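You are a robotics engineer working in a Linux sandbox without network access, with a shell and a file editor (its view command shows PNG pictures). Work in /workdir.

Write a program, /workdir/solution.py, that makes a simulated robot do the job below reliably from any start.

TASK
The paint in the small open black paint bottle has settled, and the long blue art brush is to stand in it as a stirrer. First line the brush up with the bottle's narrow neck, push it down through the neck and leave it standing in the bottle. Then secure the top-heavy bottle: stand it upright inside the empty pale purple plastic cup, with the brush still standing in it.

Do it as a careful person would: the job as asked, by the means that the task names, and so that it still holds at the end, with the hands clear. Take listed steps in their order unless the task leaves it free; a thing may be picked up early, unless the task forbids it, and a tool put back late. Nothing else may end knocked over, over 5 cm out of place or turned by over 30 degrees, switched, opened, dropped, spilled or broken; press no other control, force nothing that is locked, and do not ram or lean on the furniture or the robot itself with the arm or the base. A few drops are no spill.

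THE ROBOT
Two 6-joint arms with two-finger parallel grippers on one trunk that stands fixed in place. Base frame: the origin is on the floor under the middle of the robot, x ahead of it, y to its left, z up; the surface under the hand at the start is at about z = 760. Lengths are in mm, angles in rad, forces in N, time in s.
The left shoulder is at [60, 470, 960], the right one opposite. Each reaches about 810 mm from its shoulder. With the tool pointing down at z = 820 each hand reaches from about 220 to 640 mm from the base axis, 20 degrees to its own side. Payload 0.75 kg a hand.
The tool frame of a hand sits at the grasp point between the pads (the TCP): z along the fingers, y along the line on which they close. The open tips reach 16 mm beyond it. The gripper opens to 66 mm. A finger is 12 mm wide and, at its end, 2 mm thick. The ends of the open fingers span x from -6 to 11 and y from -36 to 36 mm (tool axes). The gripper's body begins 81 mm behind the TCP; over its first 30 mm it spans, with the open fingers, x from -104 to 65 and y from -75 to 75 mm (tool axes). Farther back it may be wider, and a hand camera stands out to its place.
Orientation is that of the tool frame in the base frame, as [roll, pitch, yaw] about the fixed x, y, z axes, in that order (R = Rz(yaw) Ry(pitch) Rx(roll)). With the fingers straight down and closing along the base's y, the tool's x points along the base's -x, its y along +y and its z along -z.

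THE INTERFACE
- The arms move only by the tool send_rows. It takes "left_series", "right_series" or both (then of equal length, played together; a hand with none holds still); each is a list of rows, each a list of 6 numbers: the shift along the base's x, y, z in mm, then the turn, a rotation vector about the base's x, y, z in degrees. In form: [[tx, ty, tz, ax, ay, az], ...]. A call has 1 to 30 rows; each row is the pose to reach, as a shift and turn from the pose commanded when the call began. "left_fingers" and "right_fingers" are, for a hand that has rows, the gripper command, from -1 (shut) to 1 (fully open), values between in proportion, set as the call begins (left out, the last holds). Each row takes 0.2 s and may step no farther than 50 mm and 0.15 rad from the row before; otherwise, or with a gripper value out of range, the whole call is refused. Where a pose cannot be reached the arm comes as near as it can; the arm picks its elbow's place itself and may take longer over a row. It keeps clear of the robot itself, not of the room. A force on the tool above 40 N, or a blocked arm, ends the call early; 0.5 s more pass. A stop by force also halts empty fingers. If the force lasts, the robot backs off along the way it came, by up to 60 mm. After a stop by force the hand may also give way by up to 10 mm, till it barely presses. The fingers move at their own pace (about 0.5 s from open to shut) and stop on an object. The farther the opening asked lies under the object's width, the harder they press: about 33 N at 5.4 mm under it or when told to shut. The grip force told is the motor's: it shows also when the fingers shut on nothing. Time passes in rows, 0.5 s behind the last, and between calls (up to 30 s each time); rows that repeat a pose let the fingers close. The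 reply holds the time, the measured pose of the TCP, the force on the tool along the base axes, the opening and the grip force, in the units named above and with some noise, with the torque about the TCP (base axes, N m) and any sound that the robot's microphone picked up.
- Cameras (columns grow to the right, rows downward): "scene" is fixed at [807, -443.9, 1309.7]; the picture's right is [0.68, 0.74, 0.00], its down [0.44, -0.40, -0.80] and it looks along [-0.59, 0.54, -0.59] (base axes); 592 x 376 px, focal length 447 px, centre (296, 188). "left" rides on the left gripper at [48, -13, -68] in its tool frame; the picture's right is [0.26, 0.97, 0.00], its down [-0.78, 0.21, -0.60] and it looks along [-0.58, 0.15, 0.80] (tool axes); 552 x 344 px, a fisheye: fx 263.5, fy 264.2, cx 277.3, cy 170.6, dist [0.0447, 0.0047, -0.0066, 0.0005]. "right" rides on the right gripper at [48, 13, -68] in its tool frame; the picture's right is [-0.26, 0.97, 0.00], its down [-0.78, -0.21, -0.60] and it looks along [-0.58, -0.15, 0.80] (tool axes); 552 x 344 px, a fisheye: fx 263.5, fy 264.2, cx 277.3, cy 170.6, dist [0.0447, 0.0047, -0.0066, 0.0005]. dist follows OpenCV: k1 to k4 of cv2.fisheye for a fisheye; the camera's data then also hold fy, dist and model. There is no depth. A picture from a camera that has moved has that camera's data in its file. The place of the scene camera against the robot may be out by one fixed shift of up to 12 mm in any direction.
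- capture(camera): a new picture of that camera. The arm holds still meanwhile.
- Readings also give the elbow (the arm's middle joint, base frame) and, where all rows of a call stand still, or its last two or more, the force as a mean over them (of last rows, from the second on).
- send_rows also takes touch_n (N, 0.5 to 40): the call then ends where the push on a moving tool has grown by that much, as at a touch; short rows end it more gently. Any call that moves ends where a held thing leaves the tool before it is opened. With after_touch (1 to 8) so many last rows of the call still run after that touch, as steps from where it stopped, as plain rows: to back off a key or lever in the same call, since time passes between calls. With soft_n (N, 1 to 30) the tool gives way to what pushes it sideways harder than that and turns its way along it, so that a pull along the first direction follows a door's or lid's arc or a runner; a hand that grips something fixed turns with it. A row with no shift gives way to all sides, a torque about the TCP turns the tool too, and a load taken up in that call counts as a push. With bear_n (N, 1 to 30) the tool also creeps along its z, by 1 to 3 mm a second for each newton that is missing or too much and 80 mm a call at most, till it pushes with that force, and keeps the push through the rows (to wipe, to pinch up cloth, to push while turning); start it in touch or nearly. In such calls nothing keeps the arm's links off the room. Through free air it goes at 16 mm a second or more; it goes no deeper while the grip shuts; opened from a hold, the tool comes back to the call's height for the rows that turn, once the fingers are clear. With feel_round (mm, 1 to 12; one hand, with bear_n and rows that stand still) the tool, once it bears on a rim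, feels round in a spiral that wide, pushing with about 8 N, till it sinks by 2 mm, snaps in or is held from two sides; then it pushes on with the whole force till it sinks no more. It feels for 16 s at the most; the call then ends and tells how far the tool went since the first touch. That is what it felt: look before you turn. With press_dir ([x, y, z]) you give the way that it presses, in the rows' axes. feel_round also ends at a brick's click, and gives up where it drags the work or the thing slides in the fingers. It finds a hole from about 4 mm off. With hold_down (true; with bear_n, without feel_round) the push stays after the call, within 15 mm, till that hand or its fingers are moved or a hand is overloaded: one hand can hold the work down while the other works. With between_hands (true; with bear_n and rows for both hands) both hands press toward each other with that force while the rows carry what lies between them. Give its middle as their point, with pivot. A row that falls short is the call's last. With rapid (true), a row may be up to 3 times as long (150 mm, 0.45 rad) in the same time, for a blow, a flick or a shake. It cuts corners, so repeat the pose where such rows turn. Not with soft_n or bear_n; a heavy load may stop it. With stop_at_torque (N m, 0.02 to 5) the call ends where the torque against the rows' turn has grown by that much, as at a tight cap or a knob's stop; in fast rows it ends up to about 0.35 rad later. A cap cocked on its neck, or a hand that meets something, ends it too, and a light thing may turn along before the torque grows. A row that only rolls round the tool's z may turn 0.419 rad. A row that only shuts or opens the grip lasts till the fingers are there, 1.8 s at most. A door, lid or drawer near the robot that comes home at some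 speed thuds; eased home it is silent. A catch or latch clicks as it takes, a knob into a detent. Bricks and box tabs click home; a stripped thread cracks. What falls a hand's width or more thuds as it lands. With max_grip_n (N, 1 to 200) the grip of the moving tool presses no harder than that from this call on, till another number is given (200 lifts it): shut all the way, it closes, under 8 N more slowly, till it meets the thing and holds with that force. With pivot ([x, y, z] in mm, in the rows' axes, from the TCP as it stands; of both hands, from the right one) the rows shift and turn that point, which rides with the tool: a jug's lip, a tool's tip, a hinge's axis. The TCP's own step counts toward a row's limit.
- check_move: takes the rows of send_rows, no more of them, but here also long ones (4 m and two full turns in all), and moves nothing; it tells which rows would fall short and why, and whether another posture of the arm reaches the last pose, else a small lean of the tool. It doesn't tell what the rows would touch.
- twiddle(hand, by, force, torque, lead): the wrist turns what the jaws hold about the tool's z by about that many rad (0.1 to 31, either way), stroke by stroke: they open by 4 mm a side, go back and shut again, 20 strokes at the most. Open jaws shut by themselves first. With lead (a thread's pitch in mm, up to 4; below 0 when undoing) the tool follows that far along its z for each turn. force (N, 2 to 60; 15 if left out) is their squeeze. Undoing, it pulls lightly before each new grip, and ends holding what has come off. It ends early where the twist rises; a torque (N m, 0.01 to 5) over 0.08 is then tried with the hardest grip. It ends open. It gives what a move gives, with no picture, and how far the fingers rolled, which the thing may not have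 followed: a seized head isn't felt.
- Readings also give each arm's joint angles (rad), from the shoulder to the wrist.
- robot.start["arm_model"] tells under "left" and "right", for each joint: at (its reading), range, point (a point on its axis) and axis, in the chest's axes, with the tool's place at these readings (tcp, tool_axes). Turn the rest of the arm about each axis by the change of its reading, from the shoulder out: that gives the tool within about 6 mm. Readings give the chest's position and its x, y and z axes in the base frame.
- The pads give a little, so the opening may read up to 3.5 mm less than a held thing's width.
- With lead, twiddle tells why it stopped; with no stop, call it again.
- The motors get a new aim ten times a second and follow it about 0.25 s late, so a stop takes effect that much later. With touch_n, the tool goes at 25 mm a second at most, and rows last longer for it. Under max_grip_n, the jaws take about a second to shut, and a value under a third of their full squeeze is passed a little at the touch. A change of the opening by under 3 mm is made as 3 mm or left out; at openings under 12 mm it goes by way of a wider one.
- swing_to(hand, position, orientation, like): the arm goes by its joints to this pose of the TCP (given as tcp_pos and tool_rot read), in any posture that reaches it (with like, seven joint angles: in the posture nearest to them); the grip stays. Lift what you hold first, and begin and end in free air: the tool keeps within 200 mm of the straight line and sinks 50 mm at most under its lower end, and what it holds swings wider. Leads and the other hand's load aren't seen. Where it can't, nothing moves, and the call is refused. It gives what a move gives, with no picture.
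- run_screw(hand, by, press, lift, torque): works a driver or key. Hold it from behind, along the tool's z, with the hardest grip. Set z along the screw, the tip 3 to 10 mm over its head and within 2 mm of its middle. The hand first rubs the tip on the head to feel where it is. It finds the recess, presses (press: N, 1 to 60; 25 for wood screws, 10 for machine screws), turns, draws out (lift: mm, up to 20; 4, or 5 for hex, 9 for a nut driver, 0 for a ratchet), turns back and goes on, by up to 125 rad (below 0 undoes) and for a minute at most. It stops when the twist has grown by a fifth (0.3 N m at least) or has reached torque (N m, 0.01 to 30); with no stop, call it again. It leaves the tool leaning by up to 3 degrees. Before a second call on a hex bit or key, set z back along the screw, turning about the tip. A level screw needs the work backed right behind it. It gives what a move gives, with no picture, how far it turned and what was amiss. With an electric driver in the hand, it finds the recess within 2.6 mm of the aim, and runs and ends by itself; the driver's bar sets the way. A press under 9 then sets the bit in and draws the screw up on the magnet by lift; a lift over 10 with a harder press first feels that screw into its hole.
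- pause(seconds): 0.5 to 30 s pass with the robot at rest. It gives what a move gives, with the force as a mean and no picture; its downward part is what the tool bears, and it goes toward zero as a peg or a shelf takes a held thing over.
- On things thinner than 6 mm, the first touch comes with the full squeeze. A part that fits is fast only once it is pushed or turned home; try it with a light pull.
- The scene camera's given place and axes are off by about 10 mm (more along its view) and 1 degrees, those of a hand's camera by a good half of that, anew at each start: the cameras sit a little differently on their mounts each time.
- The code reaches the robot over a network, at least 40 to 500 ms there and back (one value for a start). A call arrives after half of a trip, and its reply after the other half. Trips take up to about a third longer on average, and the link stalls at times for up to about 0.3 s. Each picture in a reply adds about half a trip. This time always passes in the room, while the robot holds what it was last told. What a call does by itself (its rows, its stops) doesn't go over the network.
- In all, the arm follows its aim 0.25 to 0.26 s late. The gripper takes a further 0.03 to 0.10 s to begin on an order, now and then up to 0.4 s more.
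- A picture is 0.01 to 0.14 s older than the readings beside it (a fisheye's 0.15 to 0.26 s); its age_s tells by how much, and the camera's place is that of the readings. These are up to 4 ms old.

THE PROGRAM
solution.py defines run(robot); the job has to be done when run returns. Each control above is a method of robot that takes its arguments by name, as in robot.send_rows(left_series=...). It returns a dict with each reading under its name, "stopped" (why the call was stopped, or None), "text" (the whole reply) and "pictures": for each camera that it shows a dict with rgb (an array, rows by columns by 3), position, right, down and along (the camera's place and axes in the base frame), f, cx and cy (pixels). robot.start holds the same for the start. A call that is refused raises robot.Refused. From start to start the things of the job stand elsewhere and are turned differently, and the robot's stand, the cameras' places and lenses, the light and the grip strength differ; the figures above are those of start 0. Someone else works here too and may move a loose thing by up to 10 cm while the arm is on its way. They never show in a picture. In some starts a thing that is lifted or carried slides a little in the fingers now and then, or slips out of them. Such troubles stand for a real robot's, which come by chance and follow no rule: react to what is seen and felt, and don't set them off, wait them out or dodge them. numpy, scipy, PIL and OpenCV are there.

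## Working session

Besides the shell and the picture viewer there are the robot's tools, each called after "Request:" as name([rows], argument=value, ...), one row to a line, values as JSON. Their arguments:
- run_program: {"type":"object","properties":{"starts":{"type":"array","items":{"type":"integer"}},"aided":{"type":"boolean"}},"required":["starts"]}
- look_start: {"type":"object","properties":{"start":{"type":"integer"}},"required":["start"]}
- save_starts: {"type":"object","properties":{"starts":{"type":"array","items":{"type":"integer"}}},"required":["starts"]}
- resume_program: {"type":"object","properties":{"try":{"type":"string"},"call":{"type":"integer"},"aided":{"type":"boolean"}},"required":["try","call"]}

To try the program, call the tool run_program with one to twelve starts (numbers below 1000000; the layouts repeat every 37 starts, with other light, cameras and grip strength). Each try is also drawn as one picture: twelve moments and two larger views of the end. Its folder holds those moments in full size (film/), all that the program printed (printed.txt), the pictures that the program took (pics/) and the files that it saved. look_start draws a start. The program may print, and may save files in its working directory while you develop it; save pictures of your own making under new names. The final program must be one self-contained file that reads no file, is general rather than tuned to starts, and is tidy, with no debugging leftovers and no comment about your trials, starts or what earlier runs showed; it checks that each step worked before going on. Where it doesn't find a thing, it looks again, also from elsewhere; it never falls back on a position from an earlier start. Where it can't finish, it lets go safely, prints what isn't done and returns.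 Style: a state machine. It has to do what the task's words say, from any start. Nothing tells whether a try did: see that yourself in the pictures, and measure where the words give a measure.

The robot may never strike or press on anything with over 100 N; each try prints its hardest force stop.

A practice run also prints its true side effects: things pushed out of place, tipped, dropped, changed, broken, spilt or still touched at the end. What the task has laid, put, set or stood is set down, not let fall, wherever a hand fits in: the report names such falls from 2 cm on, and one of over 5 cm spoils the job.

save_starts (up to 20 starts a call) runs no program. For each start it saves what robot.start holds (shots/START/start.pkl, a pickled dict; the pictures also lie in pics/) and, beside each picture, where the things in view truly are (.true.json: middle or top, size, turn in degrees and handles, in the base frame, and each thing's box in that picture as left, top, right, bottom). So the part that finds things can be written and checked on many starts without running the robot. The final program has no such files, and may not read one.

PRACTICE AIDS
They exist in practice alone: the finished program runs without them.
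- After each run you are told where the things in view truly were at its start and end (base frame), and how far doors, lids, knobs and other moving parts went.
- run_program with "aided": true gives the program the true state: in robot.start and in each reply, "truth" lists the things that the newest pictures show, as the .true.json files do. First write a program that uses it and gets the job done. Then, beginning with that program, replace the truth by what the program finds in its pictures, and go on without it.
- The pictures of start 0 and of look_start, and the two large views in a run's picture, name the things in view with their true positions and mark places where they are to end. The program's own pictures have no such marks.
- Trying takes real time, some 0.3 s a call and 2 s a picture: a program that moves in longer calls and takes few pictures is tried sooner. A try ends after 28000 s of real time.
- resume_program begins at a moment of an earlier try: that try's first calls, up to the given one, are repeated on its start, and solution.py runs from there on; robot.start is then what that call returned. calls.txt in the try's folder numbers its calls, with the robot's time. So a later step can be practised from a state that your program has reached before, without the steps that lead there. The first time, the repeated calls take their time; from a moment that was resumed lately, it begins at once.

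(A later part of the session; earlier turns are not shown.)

```bash
cd /workdir && cat src/c_x_search.py src/d_fingers.py
```

```text
# ---------------------------------------------------------------- finding things in pictures

WHOLE = (-np.inf, np.inf)


def likeness(view, shape, origins, axes, extent=WHOLE):
    """How much the picture looks like the shape at each of many places, from 0 to 1.

    Only heights of the shape within `extent` are looked at.
    """
    axes = np.broadcast_to(axes, origins.shape)
    sight = origins + axes * (shape.low + shape.high) / 2 - view.pose.place
    aside = unit(np.cross(axes, sight))[:, None]
    front = np.cross(axes[:, None], aside)
    margin = (3.0 + 2.5 * norm(sight) / view.focal[0])[:, None, None]
    score = np.ones(len(origins))
    for low, high, kind, weight in shape.bands:
        heights = np.linspace(max(low, extent[0]), min(high, extent[1]), 9)
        if heights[-1] - heights[0] < 0.25 * (high - low):
            continue
        spine = origins[:, None] + heights[:, None] * axes[:, None]
        radius = shape.radius(heights)[None, :, None]
        angles = (0.0,) if shape is BRUSH else (-0.7, 0.0, 0.7)
        inner = [view.project(spine + radius * (aside * np.sin(angle) + front * np.cos(angle))) for angle in angles]
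        seen, fits = (view.sample(image, np.hstack(inner)) for image in (view.valid, view.maps[kind]))
        band = np.sum(fits * seen, 1) / np.maximum(seen.sum(1), 0.6 * seen.shape[1])
        for side, rim in ((-1.0, inner[0]), (1.0, inner[-1])):
            beside = view.project(spine + aside * (radius + margin) * side)
            contrast = smooth_step(norm(view.sample(view.colour, beside) - view.sample(view.colour, rim)), 20.0, 60.0)
            seen, alike = view.sample(view.valid, beside), view.sample(view.maps[kind], beside) * (1.0 - 0.7 * contrast)
            band *= 1.0 - 0.75 * np.mean(alike * seen + 0.4 * (1.0 - seen), 1)
        score *= 1.0 - weight * (1.0 - band)
    return np.sqrt(score)


def best_places(shape, origins, axes, scores, count, standing):
    """The best few of the places scored, each well apart from the better ones."""
    axes = np.broadcast_to(axes, origins.shape)
    middles = origins + axes * (shape.low + shape.high) / 2
    found, scores = [], scores.copy()
    while len(found) < count and scores.max() > 0.2:
        k = np.argmax(scores)
        found.append(Thing(shape, origins[k], axes[k], standing))
        scores[norm(middles - middles[k]) < 0.45 * (shape.high - shape.low)] = 0.0
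    return found


def search_table(view, shape):
    """Likely places of a shape that rests on the table within the arms' reach."""
    step = 3.0 if shape is BRUSH else 5.0
    x, y = np.meshgrid(np.arange(200.0, 700.0, step), np.arange(-450.0, 450.0, step))
    places = np.column_stack([x.ravel(), y.ravel(), np.full(x.size, TABLE)])
    if shape is BRUSH:
        places += BRUSH_LYING * UP
        hint = view.sample(view.maps['blue'] * view.valid, view.project(places))
        places = places[np.argsort(-hint)[:min(600, np.sum(hint > 0.35))]]
        axes = np.tile(heading(np.radians(np.arange(0.0, 180.0, 2.0))), (len(places), 1))
        origins = np.repeat(places, 90, 0) - axes * (shape.low + shape.high) / 2
    else:
        low, high, kind, _ = shape.bands[0]
        hint = view.sample(view.maps[kind] * view.valid, view.project(places + UP * (low + high) / 2))
        origins, axes = places[hint > 0.3], UP
    if not len(origins):
        return []
    return best_places(shape, origins, axes, likeness(view, shape, origins, axes), 3, True)


def search_near(view, guess, spread, tilt, extent=WHOLE):
    """The likeliest places within `spread` mm and `tilt` rad of a guess."""
    middle = guess.middle
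    sight = unit(middle - view.pose.place)
    aside = unit(np.cross(guess.axis, sight))
    slender = guess.shape is BRUSH
    steps = np.arange(-spread, spread + 0.1, 1.5 if slender else 3.0)
    depths = [0.0] if slender else norm(middle - view.pose.place) * np.array([-0.1, 0.0, 0.1])
    shifts = np.array(list(itertools.product(steps, [0.0] if slender else steps, depths)))
    shifts = shifts @ [aside, np.cross(sight, aside), sight]
    tilts = np.linspace(-tilt, tilt, 2 * round(tilt / (0.02 if slender else 0.11)) + 1)
    axes = np.tile([turn(sight * angle) @ guess.axis for angle in tilts], (len(shifts), 1))
    shifts = np.repeat(shifts, len(tilts), 0)
    origins = middle + shifts - axes * norm(middle - guess.origin)
    scores = likeness(view, guess.shape, origins, axes, extent) * (1.0 - 0.1 * (norm(shifts) / spread) ** 2)
    return best_places(guess.shape, origins, axes, scores, 2, guess.standing)


def slide_along(view, brush, reach, extent=WHOLE):
    """Shift the brush along its line to where the picture shows the handle.

    Gives how clearly the handle is thicker at the bristles' end (below 0: at the other end).
    """
    shifts = np.arange(-reach, reach + 0.1, 0.5)
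    heights = np.arange(BRUSH.low - reach, BRUSH.high + reach + 0.1, 0.5)
    spine = brush.at(heights)
    sight = spine - view.pose.place
    half = 6.0 + 2.5 * norm(sight) / view.focal[0]
    aside = unit(np.cross(brush.axis, sight)) * half[:, None]
    pixels = view.project(spine[:, None] + aside[:, None] * np.linspace(-1.0, 1.0, 17)[:, None])
    tinted = view.sample(view.maps['tinted'], pixels)
    shown, ground = tinted[:, 7:10].max(1), tinted[:, [0, -1]].min(1)
    dark = view.sample(view.maps['dark'], pixels[:, 8])
    trust = view.sample(view.valid, pixels[:, 8]) * (1.0 - dark * (1.0 - shown)) * (1.0 - ground)
    trust[(heights < extent[0]) | (heights > extent[1])] = 0.0
    length = len(heights) - len(shifts) + 1
    score = np.convolve(trust * (2.0 * shown - 1.0), np.ones(length), 'valid') - 0.1 * np.abs(shifts)
    best = np.argmax(score)
    brush.origin = brush.at(shifts[best])
    handle = slice(best, best + length)
    weight = (trust * shown)[handle] + 1e-6
    width = (view.sample(view.maps['blue'], pixels).mean(1) * half)[handle]
    along = heights[handle] - np.average(heights[handle], weights=weight)
    return -np.mean(weight * along * width) / 25.0


def sighting(view, thing, extent=WHOLE, may_turn=False, screens=()):
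    """Fit a thing that was roughly found to one picture.  Gives it in the camera's frame, with its `support`."""
    pose, given = view.pose, view.given
    view.given, thing, taper = pose, thing.copy(), 0.0
    if thing.shape is BRUSH:
        taper = slide_along(view, thing, 90.0 if may_turn else 45.0, extent)
        if may_turn and taper < 0.0:
            thing, taper = thing.reversed(), -taper
    fit([view], [thing], screens=screens)
    if thing.shape is BRUSH:
        slide_along(view, thing, 15.0, extent)
    seen = thing.moved(view.pose.inverse())
    seen.support = thing.support * likeness(view, thing.shape, thing.origin[None], thing.axis, extent)[0]
    seen.taper = taper
    view.pose, view.given = pose, given
    return seen


# ---------------------------------------------------------------- fitting things and cameras to pictures

def robust_solution(rows, targets, weights, prior_rows, prior_targets, scale):
    """Least squares that pays less and less heed to rows that miss by more than `scale`."""
    solution = np.zeros(rows.shape[1])
    for spread in (3.0, 2.0, 1.0, 1.0):
        heed = weights / (1.0 + ((rows @ solution - targets) / (scale * spread)) ** 2)
        normal = rows.T @ (rows * heed[:, None]) + prior_rows.T @ prior_rows
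        solution = np.linalg.solve(normal + 1e-6 * np.eye(len(normal)),
                                   rows.T @ (heed * targets) + prior_rows.T @ prior_targets)
    return solution


def outline_marks(view, thing, screens, reach):
    """Points of a thing's outline, their normals, and the offset, weight and scale of the edges near them."""
    eye = view.pose.place
    points, normals = thing.outline(eye, max(1.5, 3.0 * norm(thing.middle - eye) / view.focal[0]))
    shown = view.sees(points)
    for other in screens:
        if other.shape is not thing.shape:
            shown &= ~other.hides(points, eye)
    points, normals = points[shown], normals[shown]
    edges = view.edges(points, normals, thing.shape.kind, reach) if len(points) else (np.zeros(0),) * 3
    return (points, normals, *edges), max(len(points), 0.6 * len(shown), 10)


def sighting_marks(view, thing, seen):
    """Marks that draw both ends of a thing onto the lines of sight on which they were seen."""
    ends = np.array([thing.shape.low, thing.shape.high] * 2, float)
    points, aims = thing.at(ends), view.pose.apply(seen.at(ends))
    sight = aims - view.pose.place
    normals = unit(np.cross(view.pose.axes @ seen.axis, sight))
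    normals[2:] = np.cross(unit(sight[2:]), normals[2:])
    gain = view.focal[0] / norm(sight)
    return points, normals, np.sum((aims - points) * normals, 1) * gain, np.array([2.0, 2.0, 0.5, 0.5]), gain


def fit(views, things, sightings=None, screens=()):
    """Move the things and the cameras until the outlines match the pictures.

    `sightings` maps (view number, thing number) to the thing as found in that picture alone;
    without it every thing must already lie within a few pixels of its place in every picture.
    Each thing's `support` becomes the least share of its outline that lies on a clear edge.
    """
    first = [thing.copy() for thing in things]
    pairs = list(sightings or itertools.product(range(len(views)), range(len(things))))
    size = 6 * (len(views) + len(things)) + len(pairs)
    bloom, counts = np.zeros(len(pairs)), np.ones(len(pairs))
    for reach in (0, 0, 0, 4, 3, 2, 2) if sightings else (6, 4, 3, 2, 2):
        rows, targets, weights, owners = [], [], [], []
        for number, (v, t) in enumerate(pairs):
            view = views[v]
            thing = things[t] if things[t].standing else things[t].moved(view.drift)
            if reach:
                marks, counts[number] = outline_marks(view, thing, [*things, *screens], reach)
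            else:
                marks = sighting_marks(view, thing, sightings[v, t])
            points, normals, offset, weight, gain = marks
            block = np.zeros((len(points), size))
            column = 6 * (len(views) + t)
            block[:, 6 * v:6 * v + 6] = -np.hstack([normals, np.cross(points - view.pose.place, normals)])
            block[:, column:column + 6] = np.hstack([normals, np.cross(points - thing.middle, normals)])
            block *= gain[:, None]
            block[:, size - len(pairs) + number] = reach > 0
            rows.append(block)
            targets.append(offset - bloom[number])
            weights.append(weight)
            owners.append(np.full(len(points), number))
        rows, targets, weights, owners = np.vstack(rows), *map(np.concatenate, (targets, weights, owners))
        step = robust_solution(rows, targets, weights, *fit_priors(views, things, first, bloom),
                               max(0.7, reach / 4.0) if reach else 10.0)
        for v, view in enumerate(views):
            view.pose = view.pose.turned(step[6 * v + 3:6 * v + 6], view.pose.place).shifted(step[6 * v:6 * v + 3])
        for t, thing in enumerate(things):
            change = step[6 * (len(views) + t):][:6]
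            moved = thing.moved(Pose().turned(change[3:], thing.middle).shifted(change[:3]))
            thing.origin, thing.axis = moved.origin, moved.axis
        bloom += step[size - len(pairs):]
    agrees = (np.abs(rows @ step - targets) < 1.2) & (weights > 0.25)
    for t, thing in enumerate(things):
        thing.support = min((np.sum(agrees[owners == number]) / counts[number]
                             for number, pair in enumerate(pairs) if pair[1] == t), default=0.0)


def fit_priors(views, things, first, bloom):
    """Rows that hold the cameras near their readings and the things near where they began."""
    size = 6 * (len(views) + len(things)) + len(bloom)
    rows, targets = np.zeros((size, size)), np.zeros(size)
    eye = np.eye(3)
    for v, view in enumerate(views):
        shift, twist = slice(6 * v, 6 * v + 3), slice(6 * v + 3, 6 * v + 6)
        error = view.pose @ view.given.inverse()
        pivot = error.apply(view.pivot)
        rows[shift, shift] = eye / view.slack[0]
        rows[shift, twist] = np.cross(pivot - view.pose.place, eye) / view.slack[0]
        targets[shift] = (view.pivot - pivot) / view.slack[0]
        rows[twist, twist] = eye / view.slack[1]
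        targets[twist] = -turn_vector(error.axes) / view.slack[1]
    for t, (thing, start) in enumerate(zip(things, first), len(views)):
        shift, twist = slice(6 * t, 6 * t + 3), slice(6 * t + 3, 6 * t + 6)
        place_slack, axis_slack = np.full(3, 60.0), np.full(3, 0.2)
        if thing.standing:
            start, place_slack[2] = start.on_table(), 0.1
            axis_slack = np.array([0.3, 0.3, 0.002]) if thing.shape is BRUSH else np.full(3, 0.001)
        rows[shift, shift] = eye / place_slack
        targets[shift] = (start.middle - thing.middle) / place_slack
        rows[twist, twist] = np.cross(thing.axis, eye) / axis_slack[:, None] + 5.0 * np.outer(thing.axis, thing.axis)
        targets[twist] = (start.axis - thing.axis) / axis_slack
    index = np.arange(size - len(bloom), size)
    rows[index, index], targets[index] = 1.0 / 0.2, -bloom / 0.2
    return rows, targets


# ---------------------------------------------------------------- the fingers in the hand's own picture

PAD_X, TIP_Z = 3.0, 16.0


def finger_outline(opening, eye):
    """Points on the rims of both fingers near their tips (tool frame), and their outward normals."""
    points, normals = [], []
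    for side in (1.0, -1.0):
        outer, near, far, outer_end, far_end = (
            np.array([x, side * (opening / 2 + y), z]) for x, y, z in
            ((8.65, 0.95, 16), (8.0, 0, 16), (-1.5, 0, 16), (15.5, 17.55, -20), (-15.85, 3.83, -25)))
        for a, b, shares, outward in ((outer, outer_end, np.linspace(0.06, 1, 16), (1, side / 2, 1)),
                                      (near, far, np.linspace(0.15, 0.85, 5), (0, -side, 1)),
                                      (far, far_end, np.linspace(0.06, 1, 16), (-1, -side, 0))):
            line = a + shares[:, None] * (b - a)
            normal = unit(np.cross(b - a, line - eye))
            points.append(line)
            normals.append(normal * np.sign(normal @ outward)[:, None])
    return np.vstack(points), np.vstack(normals)


def finger_cover(view, tool, opening):
    """The part of a hand's picture that its own fingers cover."""
    corners = np.array([(8, 0, 16), (-1.5, 0, 16), (9, 1, 16), (-29, 7, -62), (19, 25, -35), (25, 26, -44),
                        (24, 4, -44), (22, 34, -62), (-15, 30, -66), (22, 6, -66)], float)
    shares = np.linspace(0.0, 1.0, 5)[:, None]
    solid = np.vstack([a + shares * (b - a) for a, b in itertools.combinations(corners, 2)])
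    covered = np.zeros(view.valid.shape, np.uint8)
    for side in (1.0, -1.0):
        pixels = view.project(tool.apply((solid + [0.0, opening / 2, 0.0]) * [1.0, side, 1.0]))
        cv2.fillConvexPoly(covered, cv2.convexHull(np.round(pixels).astype(np.int32)), 1)
    return cv2.dilate(covered, np.ones((5, 5), np.uint8)) > 0


def fit_mount(shots, nominal):
    """Where a hand's camera sits in the tool frame, from (view, opening) pairs that show its fingers.

    Gives that pose and the share of the fingers' outline that agrees with it.
    """
    shifts = np.array(list(itertools.product(np.arange(-16.0, 16.1, 2.0), repeat=3)))
    score = -0.002 * norm(shifts)
    for view, opening in shots:
        view.pose = nominal
        points, normals = finger_outline(opening, nominal.place)
        light = np.log(view.colour[..., 0] + 10.0)
        outside, inside = (view.sample(light, view.project(points + k * normals - shifts[:, None])) for k in (1.5, -1.5))
        score = score + np.clip(outside - inside, -0.7, 0.7).mean(1) / len(shots)
    mount = nominal.shifted(shifts[np.argmax(score)])
    slack = np.repeat([5.0, 0.007], 3)
    for reach in (6, 4, 3, 2, 2):
        rows, targets, weights = [], [], []
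        for view, opening in shots:
            view.pose = mount
            points, normals = finger_outline(opening, mount.place)
            offset, clearness, gain = view.edges(points, normals, None, reach)
            rows.append(-np.hstack([normals, np.cross(points - mount.place, normals)]) * gain[:, None])
            targets.append(offset)
            weights.append(4.0 * clearness)
        rows, targets, weights = np.vstack(rows), np.concatenate(targets), np.concatenate(weights)
        drift = np.r_[mount.place - nominal.place, turn_vector(mount.axes @ nominal.axes.T)]
        step = robust_solution(rows, targets, weights, np.diag(1.0 / slack), -drift / slack, max(0.7, reach / 4.0))
        mount = mount.turned(step[3:], mount.place).shifted(step[:3])
    return mount, np.mean((np.abs(rows @ step - targets) < 1.0) & (weights > 1.0))
```

```bash
cd /workdir && cat src/e_kinematics.py src/f_room.py src/g_arm.py src/h_eyes.py
```

```text
# ---------------------------------------------------------------- the arms as a model

UPPER_ARM, FOREARM, HAND_LENGTH, CRANK = 305.9, 300.0, 199.7, 0.1974
LOWEST = np.array([-3.054, -1.815, 0.035, -3.054, -1.833, -3.054]) + 0.08
HIGHEST = np.array([3.054, 1.222, 3.107, 3.054, 2.199, 3.054]) - 0.08
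WIDE_OPEN, BRUSH_OPENING = 66.0, 32.0


def shoulder(hand):
    return np.array([60.0, -470.0 * SIDE[hand], 960.0])


def about(axis, angles):
    """Turn matrices about a base axis (0 to 2) for an array of angles."""
    i, j = (axis + 1) % 3, (axis + 2) % 3
    matrices = np.zeros(np.shape(angles) + (3, 3))
    matrices[..., axis, axis] = 1.0
    matrices[..., i, i] = matrices[..., j, j] = np.cos(angles)
    matrices[..., j, i] = np.sin(angles)
    matrices[..., i, j] = -np.sin(angles)
    return matrices


def arm_frames(hand, joints):
    """The place and axes of the tool, the wrist and the elbow for an array of postures."""
    waist, lift, bend, roll, pitch, spin = np.moveaxis(np.asarray(joints, float), -1, 0)
    base = about(2, SIDE[hand] * waist)
    elbow = shoulder(hand) + UPPER_ARM * (base @ about(1, lift + CRANK))[..., 2]
    forearm = base @ about(1, lift + bend)
    wrist = elbow + FOREARM * forearm[..., 2]
    axes = forearm @ about(2, SIDE[hand] * roll) @ about(1, pitch) @ about(2, SIDE[hand] * spin)
    return wrist + HAND_LENGTH * axes[..., 2], axes, wrist, elbow


def tool_pose(hand, joints):
    return Pose(*arm_frames(hand, joints)[:2])


def postures(hand, poses):
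    """Joint angles for each pose, with the wrist bent either way: (2, poses, 6).  NaN where out of reach."""
    axes = np.array([pose.axes for pose in poses])
    reach = np.array([pose.place for pose in poses]) - HAND_LENGTH * axes[..., 2] - shoulder(hand)
    cosine = (norm(reach) ** 2 - UPPER_ARM ** 2 - FOREARM ** 2) / (2 * UPPER_ARM * FOREARM)
    bend = np.arccos(np.clip(cosine, -1.0, 1.0))
    lift = (np.arctan2(norm(reach[:, :2]), reach[:, 2])
            - np.arctan2(FOREARM * np.sin(bend), UPPER_ARM + FOREARM * np.cos(bend)))
    rest = np.swapaxes(about(2, bearing(reach)) @ about(1, lift + bend), 1, 2) @ axes
    joints = np.array([np.column_stack([
        SIDE[hand] * bearing(reach), lift - CRANK, bend + CRANK,
        SIDE[hand] * np.arctan2(way * rest[:, 1, 2], way * rest[:, 0, 2]),
        way * np.arccos(np.clip(rest[:, 2, 2], -1.0, 1.0)),
        SIDE[hand] * np.arctan2(way * rest[:, 2, 1], -way * rest[:, 2, 0])]) for way in (1.0, -1.0)])
    joints[((joints < LOWEST) | (joints > HIGHEST)).any(-1) | (cosine > 0.97)] = np.nan
    return joints


def aimed(azimuth, pitch, camera_up=False):
    """Tool axes with the fingers pointing `pitch` below the horizon and closing sideways."""
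    axes = about(2, azimuth) @ about(1, np.pi / 2 + pitch)
    return axes * [-1.0, -1.0, 1.0] if camera_up else axes


def backed_off(pose, distance):
    return pose.shifted(-distance * pose.axes[:, 2])


def between(start, end, share):
    twist = turn_vector(end.axes @ start.axes.T)
    return start.turned(twist * share, start.place).shifted((end.place - start.place) * share)


def line(start, end, step, turn_step=0.08):
    """Poses on the straight way from one pose to another, without the first."""
    twist = norm(turn_vector(end.axes @ start.axes.T))
    count = int(np.ceil(max(norm(end.place - start.place) / step, twist / turn_step, 1.0)))
    return [between(start, end, share) for share in np.arange(1, count + 1) / count]


FINGER_BALLS = np.array([(3, 3, 9, 7), (2, 8, -10, 13), (0, 14, -35, 21), (-3, 16, -60, 24)], float)
HAND_BALLS = np.array([(0, -52, -96, 27), (0, 0, -100, 32), (0, 52, -96, 27), (-45, 0, -112, 35), (-76, 0, -108, 34),
                       (47, 0, -78, 24), (35, 0, -105, 28), (0, 0, -148, 36)], float)


def arm_balls(hand, joints, opening, load=()):
    """Balls (x, y, z, radius) that cover an arm in each posture: first its fingers, last its load."""
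    place, axes, wrist, elbow = arm_frames(hand, joints)
    fingers = FINGER_BALLS + [0.0, opening / 2, 0.0, 0.0]

    def carried(balls):
        centres = place[..., None, :] + balls[:, :3] @ np.swapaxes(axes, -1, -2)
        return np.concatenate([centres, np.broadcast_to(balls[:, 3:], centres.shape[:-1] + (1,))], -1)

    def link(start, end, shares):
        centres = start[..., None, :] + np.array(shares)[:, None] * (end - start)[..., None, :]
        return np.concatenate([centres, np.full(centres.shape[:-1] + (1,), 36.0)], -1)

    return np.concatenate([carried(np.vstack([fingers, fingers * [1, -1, 1, 1], HAND_BALLS])),
                           link(wrist, elbow, (0.0, 0.17, 0.35, 0.55, 0.75, 1.0)),
                           link(elbow, shoulder(hand), (0.25, 0.5)), carried(thing_balls(load))], -2)


def thing_balls(things):
    """Balls that cover the things given."""
    chains = {BOTTLE: [(15, 20), (40, 19), (62, 20), (87, 11)], CUP: [(22, 30), (52, 37)],
              BRUSH: [(height, 6) for height in range(5, 230, 18)]}
    return np.array([(*thing.at(height), radius) for thing in things if thing
                     for height, radius in chains[thing.shape]]).reshape(-1, 4)


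def ball_gaps(balls, others):
    """How far each of the balls is from the nearest of the others."""
    if not len(others):
        return np.full(balls.shape[:-1], 999.0)
    squares = (np.sum(balls[..., :3] ** 2, -1)[..., None] - 2 * balls[..., :3] @ others[:, :3].T
               + np.sum(others[:, :3] ** 2, -1))
    return (np.sqrt(np.maximum(squares, 0.0)) - others[:, 3]).min(-1) - balls[..., 3]


# ---------------------------------------------------------------- where the arms may go

STAND_FRONT, STAND_TOP = 205.0, 838.0
CELL, FIRST_CELL, CELLS = 10.0, np.array([280.0, -560.0, TABLE + 4.0]), (52, 113, 22)


class Room:
    """The clutter on the table: whatever no picture shows to be air in front of bare wood."""

    def __init__(self, views, things):
        cells = FIRST_CELL + CELL * np.moveaxis(np.indices(CELLS), 0, -1)
        covered, clear = np.zeros(CELLS, bool), np.zeros(CELLS, bool)
        for view in views:
            busy = cv2.dilate((cv2.blur(view.maps['foreign'], (7, 7)) > 0.4).astype(np.float32), np.ones((7, 7)))
            seen, hit = view.sees(cells), view.sample(busy, view.project(cells)) > 0.5
            covered |= seen & hit
            clear |= seen & ~hit
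        on_table = np.logical_or.accumulate(clear[..., 0], 0)
        solid = np.logical_and.accumulate(covered & ~clear & on_table[..., None], 2)
        solid[..., 15:] = False
        solid[ball_gaps(np.insert(cells[..., 0, :], 3, 0.0, -1), thing_balls(things)) < 30.0] = False
        self.bare = CELL * distance_transform_edt(~solid[..., 0] & on_table)
        solid[..., 0] = False
        solid[-1, :, 0] = True
        self.distance = CELL * distance_transform_edt(~solid)

    def clutter_gaps(self, points):
        index = (points - FIRST_CELL) / CELL
        inside = np.clip(index, 0, np.array(CELLS) - 1)
        gaps = map_coordinates(self.distance, inside.reshape(-1, 3).T, order=1).reshape(points.shape[:-1])
        return np.hypot(gaps, CELL * norm(index - inside))

    def bare_around(self, points):
        """How far the bare table reaches around points on it."""
        return map_coordinates(self.bare, ((points - FIRST_CELL)[:, :2] / CELL).T, order=1)

    def clearance(self, balls, obstacles, at_work=False):
        """The least gap of an arm's balls in each posture.  Fingers at work may come down to the table."""
        centres, radii = balls[..., :3], balls[..., 3]
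        table = centres[..., 2] - radii - TABLE
        if at_work:
            table[..., :2 * len(FINGER_BALLS)] = np.inf
        stand = np.maximum(centres[..., 0] - STAND_FRONT, centres[..., 2] - STAND_TOP) - radii
        return np.minimum.reduce([table, stand, self.clutter_gaps(centres) - radii,
                                  ball_gaps(balls, obstacles)]).min(-1)


# ---------------------------------------------------------------- driving an arm

PLAY = np.array([2.0, 11.0, 7.0, 1.5, 3.0, 1.5]) / 1000.0
SAG = np.array([0.0, 15.5, 7.0, 0.0, 3.5, 0.0]) / 1000.0
LEAST_TURN = np.array([0.6, 3.0, 2.0, 2.0, 2.0, 2.0]) / 1000.0
SHOULDER_LOAD = np.array([0.0, 0.02, 0.0, 0.0, 0.0, 0.0]) / 1000.0
GRIP_WIDTHS = {BRUSH: (1.2, 11.0), BOTTLE: (12.5, 19.5)}


class Setback(Exception):
    """A step did not go as planned."""


class Arm:
    """One arm, steered by its readings.

    Each joint sags under its command, and friction leaves it some play to either side.  The
    arm keeps count of its command, takes up the play before a move and centres it afterwards,
    so that the joints do not creep.  `load` lists what it carries (tool frame), first the thing
    in its fingers; `haven` is the pose at which it last left free air.
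    """

    def __init__(self, robot, hand):
        self.robot, self.hand = robot, hand
        self.load = ()
        self.partner = self.nominal_mount = self.mount = self.blank = None
        self.read(robot.start)
        self.haven = self.tool
        self.command = self.joints + self.lead(self.joints, 0.0)

    def read(self, reply):
        self.joints = np.delete(np.array(reply[self.hand + '_joint angles'], float), 2)
        self.tool = Pose(reply[self.hand + '_tcp_pos'],
                         Rotation.from_euler('xyz', reply[self.hand + '_tool_rot']).as_matrix())
        self.opening = reply[self.hand + '_opening']

    def take(self, reply, command):
        self.read(reply)
        self.partner.read(reply)
        self.command = command
        if reply['stopped']:
            self.command = self.joints + self.lead(self.joints, 0.0)
        for arm in (self, self.partner):
            if arm.load and arm.opening < GRIP_WIDTHS[arm.load[0].shape][0]:
                lost, arm.load = arm.load[0], ()
                raise Setback(f'the {lost.shape.name} has slipped out of the fingers')
        if reply['stopped']:
            raise Setback(f"the {self.hand} arm was stopped: {reply['stopped']}")

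    def balls(self):
        return arm_balls(self.hand, self.joints, self.opening, self.load)

    def lead(self, joints, ways):
        """How far the command must be from the joints to move them up (1), down (-1) or not at all (0)."""
        place, _, wrist, _ = arm_frames(self.hand, joints)
        load = SHOULDER_LOAD * norm(flat((place + wrist) / 2 - shoulder(self.hand)))
        return (PLAY + load) * ways - SAG - load

    def course(self, goal, step=20.0):
        """Postures on the straight way to a pose, or None.  The first is the present one."""
        options = postures(self.hand, [self.tool, *line(self.tool, goal, step)])
        jumps = np.abs(np.diff(options, axis=1, prepend=np.broadcast_to(self.joints, (2, 1, 6)))).max((1, 2))
        jumps = np.nan_to_num(jumps, nan=9.0)
        return options[np.argmin(jumps)] if jumps.min() < 0.7 else None

    def send(self, commands):
        origin = pose = tool_pose(self.hand, self.command)
        rows = []
        for joints in commands:
            for pose in line(pose, tool_pose(self.hand, joints), 48.0, 0.14):
                twist = np.degrees(turn_vector(pose.axes @ origin.axes.T))
                rows.append([*map(float, pose.place - origin.place), *map(float, twist)])
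        self.take(self.robot.send_rows(**{self.hand + '_series': rows + rows[-1:]}), commands[-1])

    def follow(self, course):
        """Drive through a list of postures, from the present one, in one call."""
        lead, mark, commands = self.command - course[0], course[0], []
        for last, joints in zip(course, course[1:]):
            moves = np.abs(joints - mark) > LEAST_TURN
            ways = np.sign(joints - mark) * moves
            wanted = self.lead(joints, ways)
            lead = np.where(moves & (((wanted - lead) * ways > 0) | (np.abs(joints - course[0]) > 0.05)), wanted, lead)
            mark = np.where(moves, joints, mark)
            commands += [joints + lead] if commands else [last + lead, joints + lead]
        self.send(commands)

    def move(self, goal, step=20.0):
        """Move the tool in a straight line, `step` mm a row."""
        course = self.course(goal, step)
        if course is None:
            raise Setback(f'the {self.hand} arm has no straight way to its goal')
        for first in range(0, len(course) - 1, 20):
            self.follow(course[first:first + 21])
        if norm(goal.place - self.tool.place) > 25.0:
            raise Setback(f'the {self.hand} arm fell short of its goal')

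    def go(self, goal, step=20.0, within=5.0):
        """Move the tool in a straight line, trim its place to `within` mm and rest there."""
        for _ in range(3):
            self.move(goal, step)
            if norm(goal.place - self.tool.place) <= within:
                break
        self.rest()

    def touch_down(self, goal):
        """Lower the tool to a pose and a little past it, until it is held up.

        Gives the height over that pose at which it was held up, or None if it met nothing.
        """
        start = self.tool.place[2] - goal.place[2]
        coarse = np.linspace(start, 4.0, 2 + int(max(start - 4.0, 0.0) / 12.0))[1:]
        for height in (*coarse, *np.arange(0.5, -18.0, -3.5)):
            self.move(goal.shifted(height * UP), 6.0)
            stands_at = self.tool.place[2] - goal.place[2]
            if stands_at - height > 5.0:
                break
        else:
            stands_at = None
        self.rest()
        return stands_at

    def rest(self):
        self.send([self.joints + self.lead(self.joints, 0.0)])

    def swing(self, joints, splits=3):
        """Go to a posture by the joints, through free air.  A swing that is refused is made in halves."""
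        command = joints + self.lead(joints, np.sign(joints - self.joints) * (np.abs(joints - self.joints) > 0.05))
        goal = tool_pose(self.hand, command)
        try:
            self.take(self.robot.swing_to(
                hand=self.hand, position=goal.place.tolist(), like=np.insert(command, 2, 0.0).tolist(),
                orientation=Rotation.from_matrix(goal.axes).as_euler('xyz').tolist()), command)
        except self.robot.Refused as refusal:
            if not splits:
                raise Setback(f'the {self.hand} arm cannot swing: {refusal}')
            self.swing((self.joints + joints) / 2, splits - 1)
            self.swing(joints, splits - 1)

    def set_fingers(self, opening, **options):
        order = {self.hand + '_series': [[0.0] * 6] * 4, self.hand + '_fingers': 2.0 * opening / WIDE_OPEN - 1.0}
        self.take(self.robot.send_rows(**order, **options), self.command)

    def grip(self, things):
        """Shut the fingers on the first of the things (tool frame), and check that it is in them."""
        self.set_fingers(0.0)
        least, most = GRIP_WIDTHS[things[0].shape]
        if not least < self.opening < most:
            raise Setback(f'the fingers did not close on the {things[0].shape.name}')
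        self.load = things

    def let_go(self, opening):
        self.load = ()
        self.set_fingers(opening)
        self.go(backed_off(self.tool, 70.0), 12.0, 10.0)
        self.haven = self.tool

    def withdraw(self):
        """Go back into free air: straight up with a load, else backward with the fingers open."""
        back = self.haven.place - self.tool.place
        if self.load:
            shift = max(back[2], 0.0) * UP
        else:
            self.set_fingers(max(self.opening, BRUSH_OPENING))
            shift = min(back @ self.tool.axes[:, 2], 0.0) * self.tool.axes[:, 2]
        goal, self.haven = self.tool.shifted(shift), self.tool
        if norm(shift) > 5.0:
            self.go(goal, 10.0, 10.0)
            self.haven = self.tool


# ---------------------------------------------------------------- looking

class Eyes:
    """Takes pictures and finds things in them."""

    def __init__(self, robot, arms):
        self.robot, self.arms, self.wood = robot, arms, {}
        pictures = robot.start['pictures']
        for hand, arm in arms.items():
            arm.nominal_mount = arm.mount = arm.tool.inverse() @ View(pictures[hand]).given

    def look(self, camera):
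        picture = self.robot.capture(camera=camera)['pictures'][camera]
        view = View(picture, self.wood.get(camera))
        self.wood[camera] = view.wood
        if camera in self.arms:
            arm = self.arms[camera]
            view.tool = view.given @ arm.nominal_mount.inverse()
            self.place_camera(view, arm)
        return view

    @staticmethod
    def place_camera(view, arm):
        view.given = view.pose = view.tool @ arm.mount
        view.pivot, view.slack = view.tool.place, (10.0, 0.06)
        view.mask(finger_cover(view, view.tool, arm.opening))

    def calibrate(self, arm, views):
        """Find a hand's camera in the tool frame from pictures taken with its fingers wide open."""
        for view in views:
            view.mask()
        arm.mount, agreement = fit_mount([(view, arm.opening) for view in views], arm.nominal_mount)
        arm.blank = copy.copy(views[0])
        arm.blank.tool = Pose()
        for view in [*views, arm.blank]:
            self.place_camera(view, arm)
        if agreement < 0.5:
            raise Setback(f'the {arm.hand} camera does not show its fingers clearly')


def agreed_place(views, shape):
    """The place of a shape on the table on which most pictures agree, and its sighting in each; or None."""
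    finds = [(number, sighting(view, rough, may_turn=True))
             for number, view in enumerate(views) for rough in search_table(view, shape)]
    finds = [(number, seen, seen.moved(views[number].pose))
             for number, seen in sorted(finds, key=lambda find: find[1].support) if seen.support > 0.25]
    best, best_score = None, 0.55
    for _, _, thing in finds:
        group = {number: (seen, placed) for number, seen, placed in finds
                 if norm(placed.middle - thing.middle) < 60.0 and abs(placed.axis @ thing.axis) > 0.95}
        score = sum(seen.support ** 2 for seen, _ in group.values()) ** 0.5
        if score >= best_score:
            best, best_score = (thing, group), score
    if best is None:
        return None
    thing, group = best
    if sum(seen.support * seen.taper * (placed.axis @ thing.axis) for seen, placed in group.values()) < 0.0:
        thing = thing.reversed()
    return thing.on_table(), {number: seen if placed.axis @ thing.axis > 0.0 else seen.reversed()
                              for number, (seen, placed) in group.items()}


def find_on_table(views, shapes):
    """Those of the shapes that the pictures show on the table, each mapped to its thing."""
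    things, sightings = [], {}
    for found in filter(None, (agreed_place(views, shape) for shape in shapes)):
        sightings.update({(number, len(things)): seen for number, seen in found[1].items()})
        things.append(found[0])
    if things:
        fit(views, things, sightings)
    return {thing.shape: thing for thing in things}


def spot(view, guess, spread, tilt, extent=WHOLE, screens=()):
    """A thing's sighting in one picture near where it is expected, or None."""
    heights = np.arange(max(extent[0], -60.0), min(extent[1], 300.0), 2.0)
    heights = heights[view.sees(guess.at(heights))]
    if np.sum(guess.shape.radius(heights) > 0.0) < 10:
        return None
    extent = heights[0], heights[-1]
    finds = [sighting(view, rough, extent, screens=screens) for rough in search_near(view, guess, spread, tilt, extent)]
    best = max(finds, key=lambda seen: seen.support, default=None)
    return best if best and best.support > 0.2 else None


def measure(views, base, other=None, extent=WHOLE):
    """Fit a thing that stands on the table, and another that is in it or over it, to close pictures.

    The other is sought by its heights within `extent`.  The pictures' cameras are moved into
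    one frame with both things.  Gives the things found.
    """
    things, sightings = [base.copy(True)] + ([other.copy(False)] if other else []), {}
    for number, view in enumerate(views):
        for index, thing in enumerate(things):
            if index:
                screen = sightings[number, 0].moved(view.pose)
                seen = spot(view, thing.moved(view.drift.shifted(screen.middle - base.middle)), 45.0, 0.3, extent, [screen])
            else:
                seen = spot(view, thing, 45.0, 0.12)
            if seen is None:
                raise Setback(f'the {thing.shape.name} is not where it was expected')
            sightings[number, index] = seen
    fit(views, things, sightings)
    for thing in things:
        if thing.support < 0.33:
            raise Setback(f'the pictures do not agree on the {thing.shape.name}')
    return things
```

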